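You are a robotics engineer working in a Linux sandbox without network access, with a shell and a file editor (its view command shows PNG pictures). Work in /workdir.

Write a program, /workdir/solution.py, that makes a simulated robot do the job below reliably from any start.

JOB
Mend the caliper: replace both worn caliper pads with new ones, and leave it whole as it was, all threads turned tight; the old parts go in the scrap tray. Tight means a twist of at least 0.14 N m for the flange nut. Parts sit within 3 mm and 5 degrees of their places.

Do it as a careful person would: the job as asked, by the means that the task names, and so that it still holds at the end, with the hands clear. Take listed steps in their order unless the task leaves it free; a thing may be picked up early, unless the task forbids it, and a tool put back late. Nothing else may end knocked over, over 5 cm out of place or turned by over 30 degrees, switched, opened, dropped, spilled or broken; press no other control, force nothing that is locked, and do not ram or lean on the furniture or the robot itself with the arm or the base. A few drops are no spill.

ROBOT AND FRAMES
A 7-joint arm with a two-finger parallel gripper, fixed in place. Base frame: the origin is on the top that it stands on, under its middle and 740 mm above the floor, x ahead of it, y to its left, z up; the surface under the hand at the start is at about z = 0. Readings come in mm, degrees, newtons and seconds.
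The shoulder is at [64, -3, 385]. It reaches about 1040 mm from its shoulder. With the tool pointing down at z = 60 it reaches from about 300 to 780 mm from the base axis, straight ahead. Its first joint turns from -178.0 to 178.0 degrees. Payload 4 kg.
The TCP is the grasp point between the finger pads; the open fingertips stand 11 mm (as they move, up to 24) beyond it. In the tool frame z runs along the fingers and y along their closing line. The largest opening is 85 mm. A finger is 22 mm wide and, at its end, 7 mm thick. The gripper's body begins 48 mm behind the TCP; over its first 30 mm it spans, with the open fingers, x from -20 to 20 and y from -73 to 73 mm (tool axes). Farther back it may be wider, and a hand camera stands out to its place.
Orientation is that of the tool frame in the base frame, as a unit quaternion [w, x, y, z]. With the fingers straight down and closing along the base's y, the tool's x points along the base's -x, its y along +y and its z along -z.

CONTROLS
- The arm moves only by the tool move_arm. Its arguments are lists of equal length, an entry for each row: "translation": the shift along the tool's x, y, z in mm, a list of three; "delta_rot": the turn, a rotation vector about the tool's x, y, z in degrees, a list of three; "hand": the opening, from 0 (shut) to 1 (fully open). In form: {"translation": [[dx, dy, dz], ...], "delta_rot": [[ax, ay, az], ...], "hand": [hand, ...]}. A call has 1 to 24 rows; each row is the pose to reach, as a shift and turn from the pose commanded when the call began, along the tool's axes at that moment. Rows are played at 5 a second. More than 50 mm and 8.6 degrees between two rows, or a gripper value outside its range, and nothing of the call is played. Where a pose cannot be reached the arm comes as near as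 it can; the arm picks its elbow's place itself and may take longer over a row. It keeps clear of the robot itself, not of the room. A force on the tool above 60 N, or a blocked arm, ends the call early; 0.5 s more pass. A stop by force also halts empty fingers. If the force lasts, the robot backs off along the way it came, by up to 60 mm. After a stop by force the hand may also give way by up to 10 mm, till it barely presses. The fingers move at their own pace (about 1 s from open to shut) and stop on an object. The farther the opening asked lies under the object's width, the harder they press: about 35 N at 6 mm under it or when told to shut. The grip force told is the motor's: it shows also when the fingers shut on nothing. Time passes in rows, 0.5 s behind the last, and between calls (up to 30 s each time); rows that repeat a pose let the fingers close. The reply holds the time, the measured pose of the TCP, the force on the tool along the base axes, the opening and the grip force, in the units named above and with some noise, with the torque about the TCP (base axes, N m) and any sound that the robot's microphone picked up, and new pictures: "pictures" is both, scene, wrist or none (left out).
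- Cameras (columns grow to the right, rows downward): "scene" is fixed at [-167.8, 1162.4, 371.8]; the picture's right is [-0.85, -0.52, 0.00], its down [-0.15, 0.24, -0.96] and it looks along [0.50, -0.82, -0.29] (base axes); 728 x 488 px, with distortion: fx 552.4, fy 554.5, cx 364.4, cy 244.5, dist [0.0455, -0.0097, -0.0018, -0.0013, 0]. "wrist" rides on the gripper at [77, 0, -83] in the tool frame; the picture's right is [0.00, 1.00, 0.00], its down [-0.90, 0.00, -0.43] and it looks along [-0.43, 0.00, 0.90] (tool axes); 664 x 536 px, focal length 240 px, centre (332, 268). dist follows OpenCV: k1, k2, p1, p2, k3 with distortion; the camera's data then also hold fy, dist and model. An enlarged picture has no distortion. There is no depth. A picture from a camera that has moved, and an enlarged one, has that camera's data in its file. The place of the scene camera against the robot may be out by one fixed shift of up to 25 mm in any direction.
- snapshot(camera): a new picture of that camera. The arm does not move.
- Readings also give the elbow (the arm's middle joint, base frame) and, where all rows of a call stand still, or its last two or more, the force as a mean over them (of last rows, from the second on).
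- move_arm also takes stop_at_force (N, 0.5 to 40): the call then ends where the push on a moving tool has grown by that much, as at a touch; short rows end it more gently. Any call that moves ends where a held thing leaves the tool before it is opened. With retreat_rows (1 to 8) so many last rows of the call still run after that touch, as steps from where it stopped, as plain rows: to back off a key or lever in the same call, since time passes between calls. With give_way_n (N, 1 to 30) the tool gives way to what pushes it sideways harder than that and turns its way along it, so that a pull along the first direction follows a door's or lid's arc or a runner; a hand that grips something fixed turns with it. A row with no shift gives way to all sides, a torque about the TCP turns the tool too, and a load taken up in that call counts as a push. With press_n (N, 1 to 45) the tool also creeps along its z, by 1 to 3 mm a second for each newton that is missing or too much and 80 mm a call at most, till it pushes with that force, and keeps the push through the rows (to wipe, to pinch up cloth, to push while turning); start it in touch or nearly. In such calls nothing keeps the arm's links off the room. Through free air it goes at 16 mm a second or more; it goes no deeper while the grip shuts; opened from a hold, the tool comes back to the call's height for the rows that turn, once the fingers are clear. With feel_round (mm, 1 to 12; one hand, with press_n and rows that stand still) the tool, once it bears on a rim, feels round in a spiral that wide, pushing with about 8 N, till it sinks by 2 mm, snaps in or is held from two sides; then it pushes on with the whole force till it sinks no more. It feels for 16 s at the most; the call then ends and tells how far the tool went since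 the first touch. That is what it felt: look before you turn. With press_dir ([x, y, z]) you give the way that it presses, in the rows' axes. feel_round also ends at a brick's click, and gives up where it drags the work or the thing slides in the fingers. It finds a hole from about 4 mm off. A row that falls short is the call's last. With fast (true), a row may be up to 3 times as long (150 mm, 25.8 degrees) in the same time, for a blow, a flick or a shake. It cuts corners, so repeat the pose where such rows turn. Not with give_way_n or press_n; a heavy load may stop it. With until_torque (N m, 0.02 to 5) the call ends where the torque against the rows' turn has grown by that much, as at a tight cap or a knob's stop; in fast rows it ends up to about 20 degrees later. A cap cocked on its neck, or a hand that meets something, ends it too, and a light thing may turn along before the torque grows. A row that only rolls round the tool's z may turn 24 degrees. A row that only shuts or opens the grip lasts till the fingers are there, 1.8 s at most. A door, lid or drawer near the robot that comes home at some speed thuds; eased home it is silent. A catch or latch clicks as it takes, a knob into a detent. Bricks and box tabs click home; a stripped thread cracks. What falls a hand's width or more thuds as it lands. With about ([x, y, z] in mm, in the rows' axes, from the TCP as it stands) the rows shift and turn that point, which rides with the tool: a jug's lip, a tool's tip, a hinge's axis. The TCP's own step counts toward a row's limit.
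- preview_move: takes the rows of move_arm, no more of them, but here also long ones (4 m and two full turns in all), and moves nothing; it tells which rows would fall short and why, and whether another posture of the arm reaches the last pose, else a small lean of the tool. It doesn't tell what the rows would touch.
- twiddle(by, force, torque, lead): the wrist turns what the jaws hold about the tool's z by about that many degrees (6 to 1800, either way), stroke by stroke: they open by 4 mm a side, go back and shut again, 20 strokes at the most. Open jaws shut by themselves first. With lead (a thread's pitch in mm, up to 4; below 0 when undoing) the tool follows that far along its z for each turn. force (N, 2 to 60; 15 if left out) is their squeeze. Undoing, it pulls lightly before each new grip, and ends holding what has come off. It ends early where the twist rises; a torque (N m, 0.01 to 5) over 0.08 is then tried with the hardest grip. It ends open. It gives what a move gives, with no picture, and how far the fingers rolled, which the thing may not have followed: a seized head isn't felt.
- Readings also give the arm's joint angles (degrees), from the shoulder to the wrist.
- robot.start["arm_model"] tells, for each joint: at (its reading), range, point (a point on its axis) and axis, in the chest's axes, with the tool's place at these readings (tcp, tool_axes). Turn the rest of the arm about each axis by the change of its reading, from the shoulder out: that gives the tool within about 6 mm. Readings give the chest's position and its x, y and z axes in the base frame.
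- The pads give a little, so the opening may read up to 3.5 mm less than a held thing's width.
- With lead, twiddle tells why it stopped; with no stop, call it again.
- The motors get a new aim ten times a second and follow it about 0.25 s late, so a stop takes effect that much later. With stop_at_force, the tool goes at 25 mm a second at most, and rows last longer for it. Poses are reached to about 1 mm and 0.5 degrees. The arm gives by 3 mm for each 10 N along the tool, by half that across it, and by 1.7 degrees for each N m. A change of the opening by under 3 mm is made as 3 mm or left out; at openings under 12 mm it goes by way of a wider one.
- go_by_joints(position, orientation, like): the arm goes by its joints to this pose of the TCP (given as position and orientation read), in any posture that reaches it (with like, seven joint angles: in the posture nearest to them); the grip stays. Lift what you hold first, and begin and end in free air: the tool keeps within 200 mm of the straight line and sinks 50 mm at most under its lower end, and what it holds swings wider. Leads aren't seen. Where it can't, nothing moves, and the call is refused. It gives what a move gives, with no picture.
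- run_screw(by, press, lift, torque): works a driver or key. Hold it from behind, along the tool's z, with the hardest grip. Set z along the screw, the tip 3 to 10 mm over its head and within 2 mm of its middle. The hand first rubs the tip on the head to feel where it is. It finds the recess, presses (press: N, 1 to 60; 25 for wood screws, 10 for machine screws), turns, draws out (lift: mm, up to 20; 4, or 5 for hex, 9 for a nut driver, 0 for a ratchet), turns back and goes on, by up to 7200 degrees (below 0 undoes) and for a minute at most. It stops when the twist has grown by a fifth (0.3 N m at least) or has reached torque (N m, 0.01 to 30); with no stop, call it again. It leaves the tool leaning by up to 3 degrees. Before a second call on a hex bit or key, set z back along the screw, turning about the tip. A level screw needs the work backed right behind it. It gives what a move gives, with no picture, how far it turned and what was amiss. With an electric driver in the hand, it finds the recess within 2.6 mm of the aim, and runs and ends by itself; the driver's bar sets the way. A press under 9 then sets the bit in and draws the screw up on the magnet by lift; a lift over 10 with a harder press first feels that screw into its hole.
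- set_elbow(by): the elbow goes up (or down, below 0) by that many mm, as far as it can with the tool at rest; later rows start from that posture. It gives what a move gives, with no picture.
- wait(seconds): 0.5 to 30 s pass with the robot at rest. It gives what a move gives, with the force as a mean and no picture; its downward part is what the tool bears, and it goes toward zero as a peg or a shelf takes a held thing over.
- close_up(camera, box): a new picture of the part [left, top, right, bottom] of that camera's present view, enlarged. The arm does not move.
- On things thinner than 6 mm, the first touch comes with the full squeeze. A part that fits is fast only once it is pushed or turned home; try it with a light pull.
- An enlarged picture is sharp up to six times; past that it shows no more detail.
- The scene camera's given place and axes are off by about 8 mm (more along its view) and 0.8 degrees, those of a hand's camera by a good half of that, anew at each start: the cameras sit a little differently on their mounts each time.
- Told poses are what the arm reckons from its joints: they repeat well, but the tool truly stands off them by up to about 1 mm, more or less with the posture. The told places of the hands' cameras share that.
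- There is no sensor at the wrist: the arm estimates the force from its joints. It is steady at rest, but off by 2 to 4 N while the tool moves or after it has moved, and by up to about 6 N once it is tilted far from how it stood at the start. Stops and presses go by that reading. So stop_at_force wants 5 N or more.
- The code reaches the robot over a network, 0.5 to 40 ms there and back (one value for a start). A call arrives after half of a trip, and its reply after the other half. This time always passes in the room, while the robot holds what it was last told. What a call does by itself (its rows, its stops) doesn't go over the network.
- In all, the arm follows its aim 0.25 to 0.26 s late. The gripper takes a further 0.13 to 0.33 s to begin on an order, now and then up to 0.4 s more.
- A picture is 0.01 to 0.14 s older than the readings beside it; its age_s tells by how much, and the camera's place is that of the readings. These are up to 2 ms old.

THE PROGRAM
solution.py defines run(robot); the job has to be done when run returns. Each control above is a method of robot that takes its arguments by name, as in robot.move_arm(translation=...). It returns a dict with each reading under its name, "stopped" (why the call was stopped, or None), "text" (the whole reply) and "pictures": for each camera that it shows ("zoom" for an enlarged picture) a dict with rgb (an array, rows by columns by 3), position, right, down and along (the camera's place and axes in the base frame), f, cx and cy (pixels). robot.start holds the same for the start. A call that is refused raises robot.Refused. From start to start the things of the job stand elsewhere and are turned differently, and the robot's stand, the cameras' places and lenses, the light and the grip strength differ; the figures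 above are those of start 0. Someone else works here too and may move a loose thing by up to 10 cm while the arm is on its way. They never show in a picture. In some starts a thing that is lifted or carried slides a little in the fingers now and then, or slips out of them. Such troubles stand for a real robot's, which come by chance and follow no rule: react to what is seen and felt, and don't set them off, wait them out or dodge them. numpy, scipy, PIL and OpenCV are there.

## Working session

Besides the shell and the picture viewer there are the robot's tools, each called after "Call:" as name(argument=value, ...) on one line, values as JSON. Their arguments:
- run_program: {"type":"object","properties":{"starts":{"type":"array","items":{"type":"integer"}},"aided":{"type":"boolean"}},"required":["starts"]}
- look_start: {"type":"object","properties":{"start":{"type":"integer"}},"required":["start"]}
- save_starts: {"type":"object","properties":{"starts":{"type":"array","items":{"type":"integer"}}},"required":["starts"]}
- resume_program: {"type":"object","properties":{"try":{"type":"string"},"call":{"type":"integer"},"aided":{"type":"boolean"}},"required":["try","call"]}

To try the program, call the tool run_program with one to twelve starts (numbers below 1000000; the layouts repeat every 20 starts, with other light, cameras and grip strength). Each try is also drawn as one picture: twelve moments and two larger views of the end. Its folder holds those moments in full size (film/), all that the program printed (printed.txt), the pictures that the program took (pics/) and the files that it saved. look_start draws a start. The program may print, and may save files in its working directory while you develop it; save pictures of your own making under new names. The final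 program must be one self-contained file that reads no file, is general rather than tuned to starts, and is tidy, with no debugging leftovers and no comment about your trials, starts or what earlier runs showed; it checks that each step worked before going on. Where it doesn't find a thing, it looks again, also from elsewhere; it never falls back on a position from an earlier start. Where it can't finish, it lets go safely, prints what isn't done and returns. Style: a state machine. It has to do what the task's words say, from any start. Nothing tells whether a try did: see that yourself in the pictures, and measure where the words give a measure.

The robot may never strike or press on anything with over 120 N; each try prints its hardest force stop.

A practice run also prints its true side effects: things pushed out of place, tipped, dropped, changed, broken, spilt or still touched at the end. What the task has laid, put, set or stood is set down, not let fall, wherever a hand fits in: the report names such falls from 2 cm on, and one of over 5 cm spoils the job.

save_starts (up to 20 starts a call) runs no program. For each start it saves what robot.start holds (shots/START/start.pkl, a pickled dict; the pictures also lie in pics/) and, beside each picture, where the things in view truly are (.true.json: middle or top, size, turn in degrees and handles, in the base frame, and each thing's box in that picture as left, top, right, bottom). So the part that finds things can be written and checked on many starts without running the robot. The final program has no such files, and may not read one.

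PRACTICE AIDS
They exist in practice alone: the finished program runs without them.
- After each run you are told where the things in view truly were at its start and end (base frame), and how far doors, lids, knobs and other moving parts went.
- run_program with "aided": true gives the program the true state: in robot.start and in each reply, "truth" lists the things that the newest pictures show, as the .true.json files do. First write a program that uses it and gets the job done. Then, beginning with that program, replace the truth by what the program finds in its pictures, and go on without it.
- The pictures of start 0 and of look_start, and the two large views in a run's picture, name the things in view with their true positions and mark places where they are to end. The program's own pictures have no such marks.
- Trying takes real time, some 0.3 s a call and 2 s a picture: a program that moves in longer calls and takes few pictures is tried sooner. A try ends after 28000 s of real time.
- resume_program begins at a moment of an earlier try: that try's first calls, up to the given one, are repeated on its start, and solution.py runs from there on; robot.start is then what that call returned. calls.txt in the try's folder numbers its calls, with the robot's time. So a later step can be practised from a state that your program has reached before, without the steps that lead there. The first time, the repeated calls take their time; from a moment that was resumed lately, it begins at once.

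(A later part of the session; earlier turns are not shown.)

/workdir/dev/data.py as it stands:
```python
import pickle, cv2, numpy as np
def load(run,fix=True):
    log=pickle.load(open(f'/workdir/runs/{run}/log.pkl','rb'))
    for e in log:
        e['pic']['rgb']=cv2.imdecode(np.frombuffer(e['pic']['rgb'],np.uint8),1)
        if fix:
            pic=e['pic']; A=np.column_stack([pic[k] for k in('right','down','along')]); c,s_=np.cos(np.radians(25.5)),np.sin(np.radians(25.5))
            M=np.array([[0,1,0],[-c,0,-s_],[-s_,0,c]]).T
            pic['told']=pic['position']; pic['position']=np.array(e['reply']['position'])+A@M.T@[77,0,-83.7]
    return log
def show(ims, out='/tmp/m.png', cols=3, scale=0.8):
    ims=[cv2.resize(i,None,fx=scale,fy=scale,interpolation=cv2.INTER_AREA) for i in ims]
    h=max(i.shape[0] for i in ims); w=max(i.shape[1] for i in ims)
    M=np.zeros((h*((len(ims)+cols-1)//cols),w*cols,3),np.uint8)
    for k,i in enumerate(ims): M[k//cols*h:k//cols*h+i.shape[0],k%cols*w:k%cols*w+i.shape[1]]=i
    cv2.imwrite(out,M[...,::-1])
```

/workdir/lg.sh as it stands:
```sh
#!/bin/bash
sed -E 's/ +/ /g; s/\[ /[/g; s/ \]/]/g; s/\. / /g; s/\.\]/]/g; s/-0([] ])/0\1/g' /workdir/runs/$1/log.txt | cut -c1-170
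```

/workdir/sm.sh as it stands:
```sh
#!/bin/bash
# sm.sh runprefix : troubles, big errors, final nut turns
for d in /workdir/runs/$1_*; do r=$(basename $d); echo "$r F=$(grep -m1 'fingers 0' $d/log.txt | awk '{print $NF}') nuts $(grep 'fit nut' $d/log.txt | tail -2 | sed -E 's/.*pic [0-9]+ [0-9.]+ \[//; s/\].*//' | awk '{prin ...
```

Call:
run_program(starts=[44,47,45,46,53,57,58,21,28,49], aided=true)

```text
start 44: the program ran to its end; ended at 1080 s after 576 calls; force stops 0; side effects: none; picture: runs/023_start44/film.png
truly, at the start (base frame, mm): pad retainer middle [225.0, 530.0, 92.0], turned -90.0 degrees; new caliper pad middle [185.0, 300.0, 45.0], turned -90.0 degrees; new caliper pad middle [260.0, 300.0, 45.0], turned -90.0 degrees; flange nut middle [225.0, 600.0, 104.0], turned -90.0 degrees; flange nut middle [225.0, 460.0, 104.0], turned -90.0 degrees; worn caliper pad middle [206.0, 530.0, 73.0], turned -90.0 degrees; worn caliper pad middle [244.0, 530.0, 73.0], turned 90.0 degrees; scrap top [225.0, 780.0, 16.0], turned -90.0 degrees
truly, at the end (base frame, mm): pad retainer middle [225.0, 531.0, 92.0], turned -90.0 degrees; new caliper pad middle [210.0, 531.0, 73.0], turned -90.0 degrees; new caliper pad middle [240.0, 530.0, 73.0], turned 90.0 degrees; flange nut middle [225.0, 600.0, 104.0], turned 11.0 degrees; flange nut middle [225.0, 460.0, 104.0], turned 10.0 degrees; worn caliper pad middle [225.0, 819.0, 20.0], turned 180.0 degrees; worn caliper pad middle [225.0, 748.0, 20.0], turned 0.0 degrees; scrap top [225.0, 780.0, 16.0], turned -90.0 degrees; brake caliper middle [225.0, 530.0, 63.0], turned -90.0 degrees; caliper board middle [255.0, 530.0, 13.0], turned -90.0 degrees; caliper leaflet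 middle [529.0, 534.0, 133.0], turned -89.0 degrees; scrap tray middle [225.0, 780.0, 27.0], turned -90.0 degrees
PARK_RETAINER: stopped in row 8: the held thing left the tool; the commanded pose is now the measured one
RECOVER: the pad retainer is nowhere to be seen
RECOVER: the pad retainer is nowhere to be seen
RECOVER: the pad retainer is nowhere to be seen
RECOVER: the pad retainer is nowhere to be seen
RECOVER: the pad retainer is nowhere to be seen
RECOVER: the pad retainer is nowhere to be seen
clock 1080.3

start 47: the program ran to its end; ended at 835 s after 420 calls; force stops 0; side effects: none; picture: runs/023_start47/film.png
truly, at the start (base frame, mm): pad retainer middle [275.0, 480.0, 92.0], turned -90.0 degrees; new caliper pad middle [235.0, 250.0, 45.0], turned -90.0 degrees; new caliper pad middle [310.0, 250.0, 45.0], turned -90.0 degrees; flange nut middle [275.0, 550.0, 104.0], turned -90.0 degrees; flange nut middle [275.0, 410.0, 104.0], turned -90.0 degrees; worn caliper pad middle [256.0, 480.0, 73.0], turned -90.0 degrees; worn caliper pad middle [294.0, 480.0, 73.0], turned 90.0 degrees; scrap top [275.0, 730.0, 16.0], turned -90.0 degrees; caliper leaflet middle [570.0, 447.0, 133.0], turned -88.0 degrees; blue shorts middle [295.0, -24.0, 33.0], its own corners (two of the hem, then the upper outer ends) [[287.0, -76.0, 1.0], [404.0, -71.0, 1.0], [418.0, 37.0, 3.0], [269.0, 64.0, 3.0]], the middle of its top edge [374.0, -7.0, 1.0], 18% lying open
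truly, at the end (base frame, mm): pad retainer middle [275.0, 481.0, 92.0], turned -90.0 degrees; new caliper pad middle [261.0, 481.0, 73.0], turned -90.0 degrees; new caliper pad middle [290.0, 480.0, 73.0], turned 90.0 degrees; flange nut middle [275.0, 550.0, 104.0], turned -113.0 degrees; flange nut middle [275.0, 410.0, 104.0], turned -114.0 degrees; worn caliper pad middle [276.0, 774.0, 20.0], turned 180.0 degrees; worn caliper pad middle [275.0, 697.0, 20.0], turned 0.0 degrees; scrap top [275.0, 730.0, 16.0], turned -90.0 degrees; brake caliper middle [275.0, 480.0, 63.0], turned -90.0 degrees; caliper board middle [305.0, 480.0, 13.0], turned -90.0 degrees; caliper leaflet middle [570.0, 447.0, 133.0], turned -88.0 degrees; scrap tray middle [275.0, 730.0, 27.0], turned -90.0 degrees
clock 835.1

start 45: the program ran to its end; ended at 754 s after 386 calls; force stops 0; side effects: none; picture: runs/023_start45/film.png
truly, at the start (base frame, mm): pad retainer middle [275.0, 430.0, 92.0], turned -90.0 degrees; new caliper pad middle [236.0, 200.0, 45.0], turned -90.0 degrees; new caliper pad middle [311.0, 200.0, 45.0], turned -90.0 degrees; flange nut middle [275.0, 500.0, 104.0], turned -90.0 degrees; flange nut middle [275.0, 360.0, 104.0], turned -90.0 degrees; worn caliper pad middle [256.0, 430.0, 73.0], turned -90.0 degrees; worn caliper pad middle [294.0, 430.0, 73.0], turned 90.0 degrees; scrap top [275.0, 680.0, 16.0], turned -90.0 degrees; brake caliper middle [275.0, 430.0, 63.0], turned -90.0 degrees; caliper board middle [305.0, 430.0, 13.0], turned -90.0 degrees; scrap tray middle [275.0, 680.0, 27.0], turned -90.0 degrees
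truly, at the end (base frame, mm): pad retainer middle [275.0, 431.0, 92.0], turned -90.0 degrees; new caliper pad middle [289.0, 430.0, 73.0], turned 90.0 degrees; new caliper pad middle [260.0, 430.0, 73.0], turned -90.0 degrees; flange nut middle [339.0, 231.0, 18.0], turned 30.0 degrees; flange nut middle [275.0, 360.0, 104.0], turned -115.0 degrees; worn caliper pad middle [275.0, 723.0, 20.0], turned 180.0 degrees; worn caliper pad middle [275.0, 648.0, 20.0], turned 0.0 degrees; scrap top [275.0, 680.0, 16.0], turned -90.0 degrees
START_NUT: the fingers missed the flange nut
START_NUT: there is no way to take the flange nut where it is to go
START_NUT: there is no way to take the flange nut where it is to go
START_NUT: there is no way to take the flange nut where it is to go
START_NUT: there is no way to take the flange nut where it is to go
START_NUT: there is no way to take the flange nut where it is to go
START_NUT: there is no way to take the flange nut where it is to go
START_NUT: there is no way to take the flange nut where it is to go
START_NUT: there is no way to take the flange nut where it is to go
RECOVER: the arm fell short of a pose
RECOVER: the arm fell short of a pose
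RECOVER: the arm fell short of a pose
The hand may not be clear: the arm fell short of a pose
Not done: start nut
clock 753.8

start 46: the program ran to its end; ended at 1036 s after 498 calls; force stops 0; side effects: none; picture: runs/023_start46/film.png
truly, at the start (base frame, mm): pad retainer middle [225.0, 480.0, 92.0], turned -90.0 degrees; new caliper pad middle [186.0, 250.0, 45.0], turned -90.0 degrees; new caliper pad middle [261.0, 250.0, 45.0], turned -90.0 degrees; flange nut middle [225.0, 550.0, 104.0], turned -90.0 degrees; flange nut middle [225.0, 410.0, 104.0], turned -90.0 degrees; worn caliper pad middle [206.0, 480.0, 73.0], turned -90.0 degrees; worn caliper pad middle [244.0, 480.0, 73.0], turned 90.0 degrees; scrap top [225.0, 730.0, 16.0], turned -90.0 degrees; brake caliper middle [225.0, 480.0, 63.0], turned -90.0 degrees; caliper board middle [255.0, 480.0, 13.0], turned -90.0 degrees; scrap tray middle [225.0, 730.0, 27.0], turned -90.0 degrees
truly, at the end (base frame, mm): pad retainer middle [226.0, 479.0, 92.0], turned -90.0 degrees; new caliper pad middle [211.0, 479.0, 73.0], turned -91.0 degrees; new caliper pad middle [241.0, 478.0, 73.0], turned 90.0 degrees; flange nut middle [226.0, 549.0, 104.0], turned -114.0 degrees; flange nut middle [225.0, 409.0, 104.0], turned 6.0 degrees; worn caliper pad middle [226.0, 771.0, 20.0], turned 180.0 degrees; worn caliper pad middle [226.0, 696.0, 20.0], turned 0.0 degrees; scrap top [225.0, 729.0, 16.0], turned -90.0 degrees; brake caliper middle [225.0, 479.0, 63.0], turned -90.0 degrees; caliper board middle [255.0, 479.0, 13.0], turned -90.0 degrees; caliper leaflet middle [518.0, 496.0, 133.0], turned -87.0 degrees; scrap tray middle [225.0, 729.0, 27.0], turned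 -90.0 degrees
UNDO_NUT: the flange nut is not on its stud
PARK_NUT: the flange nut is stuck
UNDO_NUT: the flange nut is not on its stud
UNDO_NUT: the flange nut is not on its stud
PARK_NUT: the flange nut is stuck
UNDO_NUT: the flange nut is not on its stud
PARK_NUT: the flange nut is seen at a different place each time
PARK_NUT: the flange nut is seen at a different place each time
clock 1036.4

start 53: the program ran to its end; ended at 910 s after 430 calls; force stops 0; side effects: none; picture: runs/023_start53/film.png
truly, at the start (base frame, mm): pad retainer middle [225.0, 430.0, 92.0], turned -90.0 degrees; new caliper pad middle [185.0, 200.0, 45.0], turned -90.0 degrees; new caliper pad middle [260.0, 200.0, 45.0], turned -90.0 degrees; flange nut middle [225.0, 500.0, 104.0], turned -90.0 degrees; flange nut middle [225.0, 360.0, 104.0], turned -90.0 degrees; worn caliper pad middle [206.0, 430.0, 73.0], turned -90.0 degrees; worn caliper pad middle [244.0, 430.0, 73.0], turned 90.0 degrees; scrap top [225.0, 680.0, 16.0], turned -90.0 degrees; brake caliper middle [225.0, 430.0, 63.0], turned -90.0 degrees; caliper board middle [255.0, 430.0, 13.0], turned -90.0 degrees; scrap tray middle [225.0, 680.0, 27.0], turned -90.0 degrees; caliper leaflet middle [520.0, 430.0, 133.0], turned -89.0 degrees
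truly, at the end (base frame, mm): pad retainer middle [225.0, 431.0, 92.0], turned -90.0 degrees; new caliper pad middle [240.0, 430.0, 73.0], turned 90.0 degrees; new caliper pad middle [210.0, 431.0, 73.0], turned -90.0 degrees; flange nut middle [225.0, 500.0, 104.0], turned 5.0 degrees; flange nut middle [225.0, 360.0, 104.0], turned -114.0 degrees; worn caliper pad middle [226.0, 721.0, 20.0], turned 179.0 degrees; worn caliper pad middle [225.0, 648.0, 20.0], turned 0.0 degrees; scrap top [225.0, 680.0, 16.0], turned -90.0 degrees; brake caliper middle [225.0, 430.0, 63.0], turned -90.0 degrees; caliper board middle [255.0, 430.0, 13.0], turned -90.0 degrees; caliper leaflet middle [520.0, 430.0, 133.0], turned -89.0 degrees; scrap tray middle [225.0, 680.0, 27.0], turned -90.0 degrees
clock 909.9

start 57: the program ran to its end; ended at 812 s after 419 calls; force stops 0; side effects: none; picture: runs/023_start57/film.png
truly, at the start (base frame, mm): pad retainer middle [225.0, 430.0, 92.0], turned -90.0 degrees; new caliper pad middle [185.0, 200.0, 45.0], turned -90.0 degrees; new caliper pad middle [260.0, 200.0, 45.0], turned -90.0 degrees; flange nut middle [225.0, 500.0, 104.0], turned -90.0 degrees; flange nut middle [225.0, 360.0, 104.0], turned -90.0 degrees; worn caliper pad middle [206.0, 430.0, 73.0], turned -90.0 degrees; worn caliper pad middle [244.0, 430.0, 73.0], turned 90.0 degrees; scrap top [225.0, 680.0, 16.0], turned -90.0 degrees; brake caliper middle [225.0, 430.0, 63.0], turned -90.0 degrees; caliper board middle [255.0, 430.0, 13.0], turned -90.0 degrees; scrap tray middle [225.0, 680.0, 27.0], turned -90.0 degrees
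truly, at the end (base frame, mm): pad retainer middle [225.0, 431.0, 92.0], turned -90.0 degrees; new caliper pad middle [239.0, 431.0, 73.0], turned 90.0 degrees; new caliper pad middle [210.0, 431.0, 73.0], turned -90.0 degrees; flange nut middle [225.0, 501.0, 104.0], turned 7.0 degrees; flange nut middle [225.0, 361.0, 104.0], turned 6.0 degrees; worn caliper pad middle [225.0, 721.0, 20.0], turned -180.0 degrees; worn caliper pad middle [225.0, 648.0, 20.0], turned 0.0 degrees; scrap top [225.0, 680.0, 16.0], turned -90.0 degrees; brake caliper middle [225.0, 431.0, 63.0], turned -90.0 degrees; caliper board middle [255.0, 430.0, 13.0], turned -90.0 degrees; caliper leaflet middle [522.0, 410.0, 133.0], turned -93.0 degrees; scrap tray middle [225.0, 680.0, 27.0], turned -90.0 degrees
clock 812.5

start 58: the program ran to its end; ended at 827 s after 439 calls; force stops 0; side effects: none; picture: runs/023_start58/film.png
truly, at the start (base frame, mm): pad retainer middle [275.0, 480.0, 92.0], turned -90.0 degrees; new caliper pad middle [235.0, 250.0, 45.0], turned -90.0 degrees; new caliper pad middle [310.0, 250.0, 45.0], turned -90.0 degrees; flange nut middle [275.0, 550.0, 104.0], turned -90.0 degrees; flange nut middle [275.0, 410.0, 104.0], turned -90.0 degrees; worn caliper pad middle [256.0, 480.0, 73.0], turned -90.0 degrees; worn caliper pad middle [294.0, 480.0, 73.0], turned 90.0 degrees; scrap top [275.0, 730.0, 16.0], turned -90.0 degrees; brake caliper middle [275.0, 480.0, 63.0], turned -90.0 degrees
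truly, at the end (base frame, mm): pad retainer middle [275.0, 481.0, 92.0], turned -90.0 degrees; new caliper pad middle [260.0, 480.0, 73.0], turned -90.0 degrees; new caliper pad middle [290.0, 480.0, 73.0], turned 90.0 degrees; flange nut middle [275.0, 550.0, 104.0], turned 128.0 degrees; flange nut middle [275.0, 410.0, 104.0], turned 6.0 degrees; worn caliper pad middle [275.0, 771.0, 20.0], turned -180.0 degrees; worn caliper pad middle [275.0, 698.0, 20.0], turned 0.0 degrees; scrap top [275.0, 730.0, 16.0], turned -90.0 degrees; brake caliper middle [275.0, 480.0, 63.0], turned -90.0 degrees; caliper board middle [305.0, 480.0, 13.0], turned -90.0 degrees; caliper leaflet middle [580.0, 480.0, 133.0], turned -90.0 degrees; scrap tray middle [275.0, 730.0, 27.0], turned -90.0 degrees
START_NUT: the fingers missed the flange nut
clock 826.6

start 21: the program ran to its end; ended at 805 s after 399 calls; force stops 0; side effects: none; picture: runs/023_start21/film.png
truly, at the start (base frame, mm): pad retainer middle [275.0, 430.0, 92.0], turned -90.0 degrees; new caliper pad middle [235.0, 200.0, 45.0], turned -90.0 degrees; new caliper pad middle [310.0, 200.0, 45.0], turned -90.0 degrees; flange nut middle [275.0, 500.0, 104.0], turned -90.0 degrees; flange nut middle [275.0, 360.0, 104.0], turned -90.0 degrees; worn caliper pad middle [256.0, 430.0, 73.0], turned -90.0 degrees; worn caliper pad middle [294.0, 430.0, 73.0], turned 90.0 degrees; scrap top [275.0, 680.0, 16.0], turned -90.0 degrees; caliper leaflet middle [568.0, 365.0, 133.0], turned -90.0 degrees; brake caliper middle [275.0, 430.0, 63.0], turned -90.0 degrees; caliper board middle [305.0, 430.0, 13.0], turned -90.0 degrees
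truly, at the end (base frame, mm): pad retainer middle [276.0, 431.0, 92.0], turned -90.0 degrees; new caliper pad middle [261.0, 430.0, 73.0], turned -90.0 degrees; new caliper pad middle [290.0, 430.0, 73.0], turned 90.0 degrees; flange nut middle [275.0, 500.0, 104.0], turned -116.0 degrees; flange nut middle [275.0, 360.0, 104.0], turned 3.0 degrees; worn caliper pad middle [275.0, 721.0, 20.0], turned 180.0 degrees; worn caliper pad middle [276.0, 646.0, 20.0], turned -1.0 degrees; scrap top [275.0, 680.0, 16.0], turned -90.0 degrees; brake caliper middle [275.0, 430.0, 63.0], turned -90.0 degrees; caliper board middle [305.0, 430.0, 13.0], turned -90.0 degrees; caliper leaflet middle [568.0, 365.0, 133.0], turned -90.0 degrees; scrap tray middle [275.0, 680.0, 27.0], turned -90.0 degrees
clock 805.4

start 28: the program ran to its end; ended at 820 s after 397 calls; force stops 0; side effects: none; picture: runs/023_start28/film.png
truly, at the start (base frame, mm): pad retainer middle [275.0, 530.0, 92.0], turned -90.0 degrees; new caliper pad middle [235.0, 300.0, 45.0], turned -90.0 degrees; new caliper pad middle [310.0, 300.0, 45.0], turned -90.0 degrees; flange nut middle [275.0, 600.0, 104.0], turned -90.0 degrees; flange nut middle [275.0, 460.0, 104.0], turned -90.0 degrees; worn caliper pad middle [256.0, 530.0, 73.0], turned -90.0 degrees; worn caliper pad middle [294.0, 530.0, 73.0], turned 90.0 degrees; scrap top [275.0, 780.0, 16.0], turned -90.0 degrees; brake caliper middle [275.0, 530.0, 63.0], turned -90.0 degrees; caliper board middle [305.0, 530.0, 13.0], turned -90.0 degrees
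truly, at the end (base frame, mm): pad retainer middle [275.0, 530.0, 92.0], turned -90.0 degrees; new caliper pad middle [261.0, 530.0, 73.0], turned -90.0 degrees; new caliper pad middle [290.0, 530.0, 73.0], turned 90.0 degrees; flange nut middle [275.0, 600.0, 104.0], turned 2.0 degrees; flange nut middle [275.0, 460.0, 104.0], turned 3.0 degrees; worn caliper pad middle [275.0, 823.0, 20.0], turned -180.0 degrees; worn caliper pad middle [275.0, 748.0, 20.0], turned 0.0 degrees; scrap top [275.0, 780.0, 16.0], turned -90.0 degrees; brake caliper middle [275.0, 530.0, 63.0], turned -90.0 degrees; caliper board middle [305.0, 530.0, 13.0], turned -90.0 degrees; caliper leaflet middle [579.0, 530.0, 133.0], turned -90.0 degrees; scrap tray middle [275.0, 780.0, 27.0], turned -90.0 degrees
clock 820.1

start 49: the program ran to its end; ended at 854 s after 442 calls; force stops 0; side effects: none; picture: runs/023_start49/film.png
truly, at the start (base frame, mm): pad retainer middle [275.0, 480.0, 92.0], turned -90.0 degrees; new caliper pad middle [236.0, 250.0, 45.0], turned -90.0 degrees; new caliper pad middle [311.0, 250.0, 45.0], turned -90.0 degrees; flange nut middle [275.0, 550.0, 104.0], turned -90.0 degrees; flange nut middle [275.0, 410.0, 104.0], turned -90.0 degrees; worn caliper pad middle [256.0, 480.0, 73.0], turned -90.0 degrees; worn caliper pad middle [294.0, 480.0, 73.0], turned 90.0 degrees; scrap top [275.0, 730.0, 16.0], turned -90.0 degrees; brake caliper middle [275.0, 480.0, 63.0], turned -90.0 degrees; caliper board middle [305.0, 480.0, 13.0], turned -90.0 degrees
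truly, at the end (base frame, mm): pad retainer middle [275.0, 481.0, 92.0], turned -90.0 degrees; new caliper pad middle [260.0, 481.0, 73.0], turned -90.0 degrees; new caliper pad middle [289.0, 481.0, 73.0], turned 90.0 degrees; flange nut middle [275.0, 550.0, 104.0], turned 2.0 degrees; flange nut middle [275.0, 410.0, 104.0], turned 121.0 degrees; worn caliper pad middle [275.0, 772.0, 20.0], turned 180.0 degrees; worn caliper pad middle [275.0, 698.0, 20.0], turned 0.0 degrees; scrap top [275.0, 730.0, 16.0], turned -90.0 degrees; brake caliper middle [275.0, 480.0, 63.0], turned -90.0 degrees; caliper board middle [305.0, 480.0, 13.0], turned -90.0 degrees; caliper leaflet middle [568.0, 470.0, 133.0], turned -90.0 degrees; scrap tray middle [275.0, 730.0, 27.0], turned -90.0 degrees
FIT_RETAINER: stopped in row 3: the held thing left the tool; the commanded pose is now the measured one
clock 853.6
```

```bash
cd /workdir; ./sm.sh 023
```

```text
023_start21 F=41.6 nuts z88.2 past28 z88.1 past27  minscore 0.41 worn
023_start28 F=41.7 nuts z87.5 past27 z89.3 past26  minscore 0.43 worn
37 fit tray pic 19 0.45 [-0.2 248.5 0 0 0 0] err [-0.7 -2.4 -0.5] tilt 0 <<<<
508 fit nut pic 59 0.60 in hand [0.6 0 -27.8 -180 1.5 0] err [-1.3 -1.4 -2.1] tilt 0 <<<<
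023_start44 F=22.7 nuts z87.4 past19 z89.7 past27  minscore 0.44 worn
322 !! PARK_RETAINER: stopped in row 8: the held thing left the tool; the commanded pose is now the measured one
358 !! RECOVER: the pad retainer is nowhere to be seen
394 !! RECOVER: the pad retainer is nowhere to be seen
429 !! RECOVER: the pad retainer is nowhere to be seen
464 !! RECOVER: the pad retainer is nowhere to be seen
499 !! RECOVER: the pad retainer is nowhere to be seen
535 !! RECOVER: the pad retainer is nowhere to be seen
1078 fit nut pic 200 0.66 [0.1 70.3 89.7 92.6 0 0] err [0.1 0.1 3] tilt 0 <<<<
023_start45 F=30.0 nuts z10.8 past33 z10.8 past32  minscore 0.40 nut
712 !! START_NUT: the fingers missed the flange nut
718 !! START_NUT: there is no way to take the flange nut where it is to go
728 !! START_NUT: there is no way to take the flange nut where it is to go
731 !! START_NUT: there is no way to take the flange nut where it is to go
734 !! START_NUT: there is no way to take the flange nut where it is to go
737 !! START_NUT: there is no way to take the flange nut where it is to go
740 !! START_NUT: there is no way to take the flange nut where it is to go
744 !! START_NUT: there is no way to take the flange nut where it is to go
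023_start46 F=26.1 nuts z87.8 past23 z91.0 past21  minscore 0.31 nut
121 !! UNDO_NUT: the flange nut is not on its stud
138 !! PARK_NUT: the flange nut is stuck
175 !! UNDO_NUT: the flange nut is not on its stud
208 !! UNDO_NUT: the flange nut is not on its stud
286 !! PARK_NUT: the flange nut is stuck
325 !! UNDO_NUT: the flange nut is not on its stud
343 !! PARK_NUT: the flange nut is seen at a different place each time
357 !! PARK_NUT: the flange nut is seen at a different place each time
35 fit tray pic 19 0.44 [-1.4 246.3 0 180 0 0] err [0.9 -5.5 -0.3] tilt 0 <<<<
37 fit new pic 21 0.62 [-46.2 -232.1 0 -0.1 0 0] err [-3 -3.5 -0.2] tilt 0 <<<<
37 fit new pic 22 0.60 [28.9 -232.2 0 0 0 0] err [-2.9 -4.2 -0.2] tilt 0 <<<<
39 fit new pic 24 0.60 [29.2 -232 0 0 0 0] err [-2.6 -4 -0.2] tilt 0 <<<<
023_start47 F=34.8 nuts z87.0 past25 z88.4 past24  minscore 0.45 worn
023_start49 F=44.1 nuts z88.0 past29 z88.4 past28  minscore 0.40 worn
481 !! FIT_RETAINER: stopped in row 3: the held thing left the tool; the commanded pose is now the measured one
155 fit nut pic 28 0.65 in hand [0.8 0 -28.6 -120 0.7 1.2] err [0.4 -1.8 -2.1] tilt 0 <<<<
023_start53 F=29.0 nuts z86.3 past24 z88.9 past23  minscore 0.46 worn
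023_start57 F=35.9 nuts z87.0 past27 z88.9 past25  minscore 0.46 nut
416 fit new pic 47 0.67 in hand [-44.2 0.1 -60.8 179.9 -42.5 -0.1] err [1.3 -0.1 -2.3] tilt 0 <<<<
428 fit new pic 49 0.52 [21.3 0.3 26.1 179.8 0 0] err [1.3 -0.3 -2.2] tilt 0 <<<<
023_start58 F=31.9 nuts z88.1 past24 z89.2 past22  minscore 0.43 worn
641 !! START_NUT: the fingers missed the flange nut
648 fit nut pic 80 0.37 [-360.3 -241.7 12.1 -4.2 76 180] err [-365.6 -171.2 -81.4] tilt 0 <<<<
```

```bash
cd /workdir; ./lg.sh 023_start46 | sed -n '2,24p' | cut -c1-130; echo; ./lg.sh 023_start44 | sed -n '/== PARK_RET/,/== SCRAP/p' | cut -c1-110 | awk 'NR<22 || NR>105'; echo; ./lg.sh 023_start45 | grep -B4 -A16 -m1 '!!' | cut -c1-110; cd dev; python3 pv.py 023_start46:10,12,14,16,11,13,15,17
```

```text
2 fit caliper pic 1 0.20 [220.2 479.2 12 -0.6 0 0] err [-4.8 -0.8 -0.1] tilt 0 <<<<
7 fit caliper pic 3 0.22 [228.7 478.2 12 -0.6 0 0] err [3.7 -1.8 -0.1] tilt 0 <<<<
12 fit caliper pic 5 0.28 [227.5 471.4 12 -0.6 0 0] err [2.5 -8.6 -0.1] tilt 0 <<<<
16 fit caliper pic 7 0.25 [216.3 472.6 12 -0.5 0 0] err [-8.7 -7.4 -0.1] tilt 0 <<<<
19 fit caliper pic 9 0.22 [215.6 477.7 12 -0.4 0 0] err [-9.4 -2.3 -0.1] tilt 0 <<<<
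19 == CALIBRATE
32 mount [-4.1 3.7 -12.4 -0.5 -0.4 -0.1] caliper [225.5 478.3 11.8 -0.4 0 0] white [1.09, 1.0, 0.91]
32 == SURVEY
35 fit tray pic 19 0.44 [-1.4 246.3 0 180 0 0] err [0.9 -5.5 -0.3] tilt 0 <<<<
37 fit new pic 21 0.62 [-46.2 -232.1 0 -0.1 0 0] err [-3 -3.5 -0.2] tilt 0 <<<<
37 fit new pic 22 0.60 [28.9 -232.2 0 0 0 0] err [-2.9 -4.2 -0.2] tilt 0 <<<<
39 fit new pic 24 0.60 [29.2 -232 0 0 0 0] err [-2.6 -4 -0.2] tilt 0 <<<<
39 == UNDO_NUT
48 fit nut pic 25 0.63 [0 -69.9 90 57.9 0 0] err [0 -1.6 3.2] tilt 0 <<<<
52 lower short -0.1 lateral [-0.1 -0.7] hand [0 -70.6 116.7 118 0.1 0.1] F [1.4, 1.4, 0.8]
121 fit nut pic 26 0.63 [-0.2 -70 100 56.8 0 0] err [-0.2 -1.7 5.1] tilt 0 <<<<
121 !! UNDO_NUT: the flange nut is not on its stud
121 == RECOVER
122 fingers 42.3 42.3 0.1
124 fit nut pic 27 0.60 [-0.4 -70.1 100.4 55.8 0 0] err [-0.5 -1.8 5.6] tilt 0 <<<<
124 == PARK_NUT
129 fit nut pic 28 0.35 [-0.5 -70 94.3 45.6 0 0] err [-0.6 -1.7 -0.5] tilt 0
134 lower short -0.8 lateral [-0.7 0.7] hand [-1.2 -69.3 120.3 -134.5 0 0.3] F [1.1, 0.0, 0.3]

306 == PARK_RETAINER
310 fit ret pic 35 0.76 [0 0.3 78.5 0 0 -0.2] err [0 0.1 -0.6] tilt 0
315 lower short -0.3 lateral [-0.1 0.6] hand [-0.1 30 103.7 -89.9 -0.1 -0.2] F [1.3, -1.1, 1.4]
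316 fingers 0 22.1 22.7
322 !! PARK_RETAINER: stopped in row 8: the held thing left the tool; the commanded pose is now the measured o
322 == RECOVER
324 fingers 20 19.9 0.1
326 fit ret pic 36 0.02 [0.2 0.2 74.3 0.2 -0.2 -0.2] err [-120.8 -22 68.1] tilt 0 <<<<
329 fit ret pic 37 0.00 [-9.2 0.4 79.5 -0.1 0 -0.2] err [-130.2 -21.8 73.4] tilt 0 <<<<
329 fit ret pic 39 0.15 [208.7 -114.4 13 119.1 90 118.5] err [88.7 -136.6 5.9] tilt 0 <<<<
334 fit ret pic 40 0.01 [-6.8 0.5 77.7 -0.5 0 -0.2] err [-127.8 -21.7 71.5] tilt 0 <<<<
340 fit ret pic 42 0.00 [-7.8 0.3 80 0 0 -0.2] err [-128.8 -21.9 73.9] tilt 0 <<<<
347 fit ret pic 44 0.01 [-6.2 0.5 78 -0.1 0 -0.2] err [-127.2 -21.7 71.9] tilt 0 <<<<
347 fit ret pic 46 0.23 [516.2 -225.3 13 120.4 90 153.6] err [396.2 -247.8 5.9] tilt 0 <<<<
351 fit ret pic 47 0.00 [0 0.3 78.5 0 0 -0.2] err [-121 -21.9 72.4] tilt 0 <<<<
354 fit ret pic 49 0.00 [-9 -0.1 79.3 1.3 0 -0.2] err [-130 -22.3 73.2] tilt 0 <<<<
358 fit ret pic 51 0.00 [-8.8 0.8 80.1 0 0 -0.2] err [-129.8 -21.4 73.9] tilt 0 <<<<
358 !! RECOVER: the pad retainer is nowhere to be seen
358 == RECOVER
359 fingers 85.0 85.3 0.0
361 fit ret pic 53 0.01 [-9.1 0.2 79.7 0 0 -0.2] err [-130.1 -22 73.5] tilt 0 <<<<

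701 == START_NUT
705 fit nut pic 74 0.69 [112.4 -149.9 0 60.4 0 0] err [0.4 -0.8 -1] tilt 0
710 lower short 1.0 lateral [-0.1 0.1] hand [112.3 -149.8 27.9 -119.7 -0.1 -0.1] F [-1.4, 4.4, -1.8]
712 fingers 0 0.0 22.7
712 !! START_NUT: the fingers missed the flange nut
712 == RECOVER
713 fingers 20 20.0 0.0
715 fit nut pic 75 0.00 [109.1 -152.2 0 61.3 0 0] err [45.1 46.9 -1] tilt 0 <<<<
718 fit nut pic 76 0.00 [103.8 -162.9 0 60.5 0 0] err [39.7 36.2 -1] tilt 0 <<<<
718 fit nut pic 78 0.08 [8.5 -125.5 10.8 -75.5 0 180] err [-55.6 73.5 -1] tilt 0 <<<<
718 fit nut pic 79 0.07 [9.9 -125.7 10.8 -76.8 0 180] err [-54.2 73.4 -1] tilt 0 <<<<
718 fit nut pic 80 0.04 [-31.4 -145.9 12.1 -27.6 76 -180] err [-100 55.6 4.4] tilt 0 <<<<
718 fit nut pic 81 0.61 [64.1 -199.2 10.8 9.3 0 -180] err [0.1 -0.1 -1] tilt 0
718 fit nut pic 82 0.02 [-9.8 -181.5 10.8 38.2 0 -180] err [-73.9 17.5 -1] tilt 0 <<<<
718 fit nut pic 83 0.01 [-81.5 -212.4 12.1 178.7 76 180] err [-140.3 -13.4 4.4] tilt 0 <<<<
718 fit nut pic 84 0.07 [292 -421.8 10.8 -29.9 0 -180] err [228 -222.7 -1] tilt 0 <<<<
718 fit nut pic 85 0.12 [330 -522.4 10.8 -88.5 0 180] err [266 -323.3 -1] tilt 0 <<<<
718 == START_NUT
718 !! START_NUT: there is no way to take the flange nut where it is to go
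718 == RECOVER
726 fingers 85.0 84.7 0.0
```

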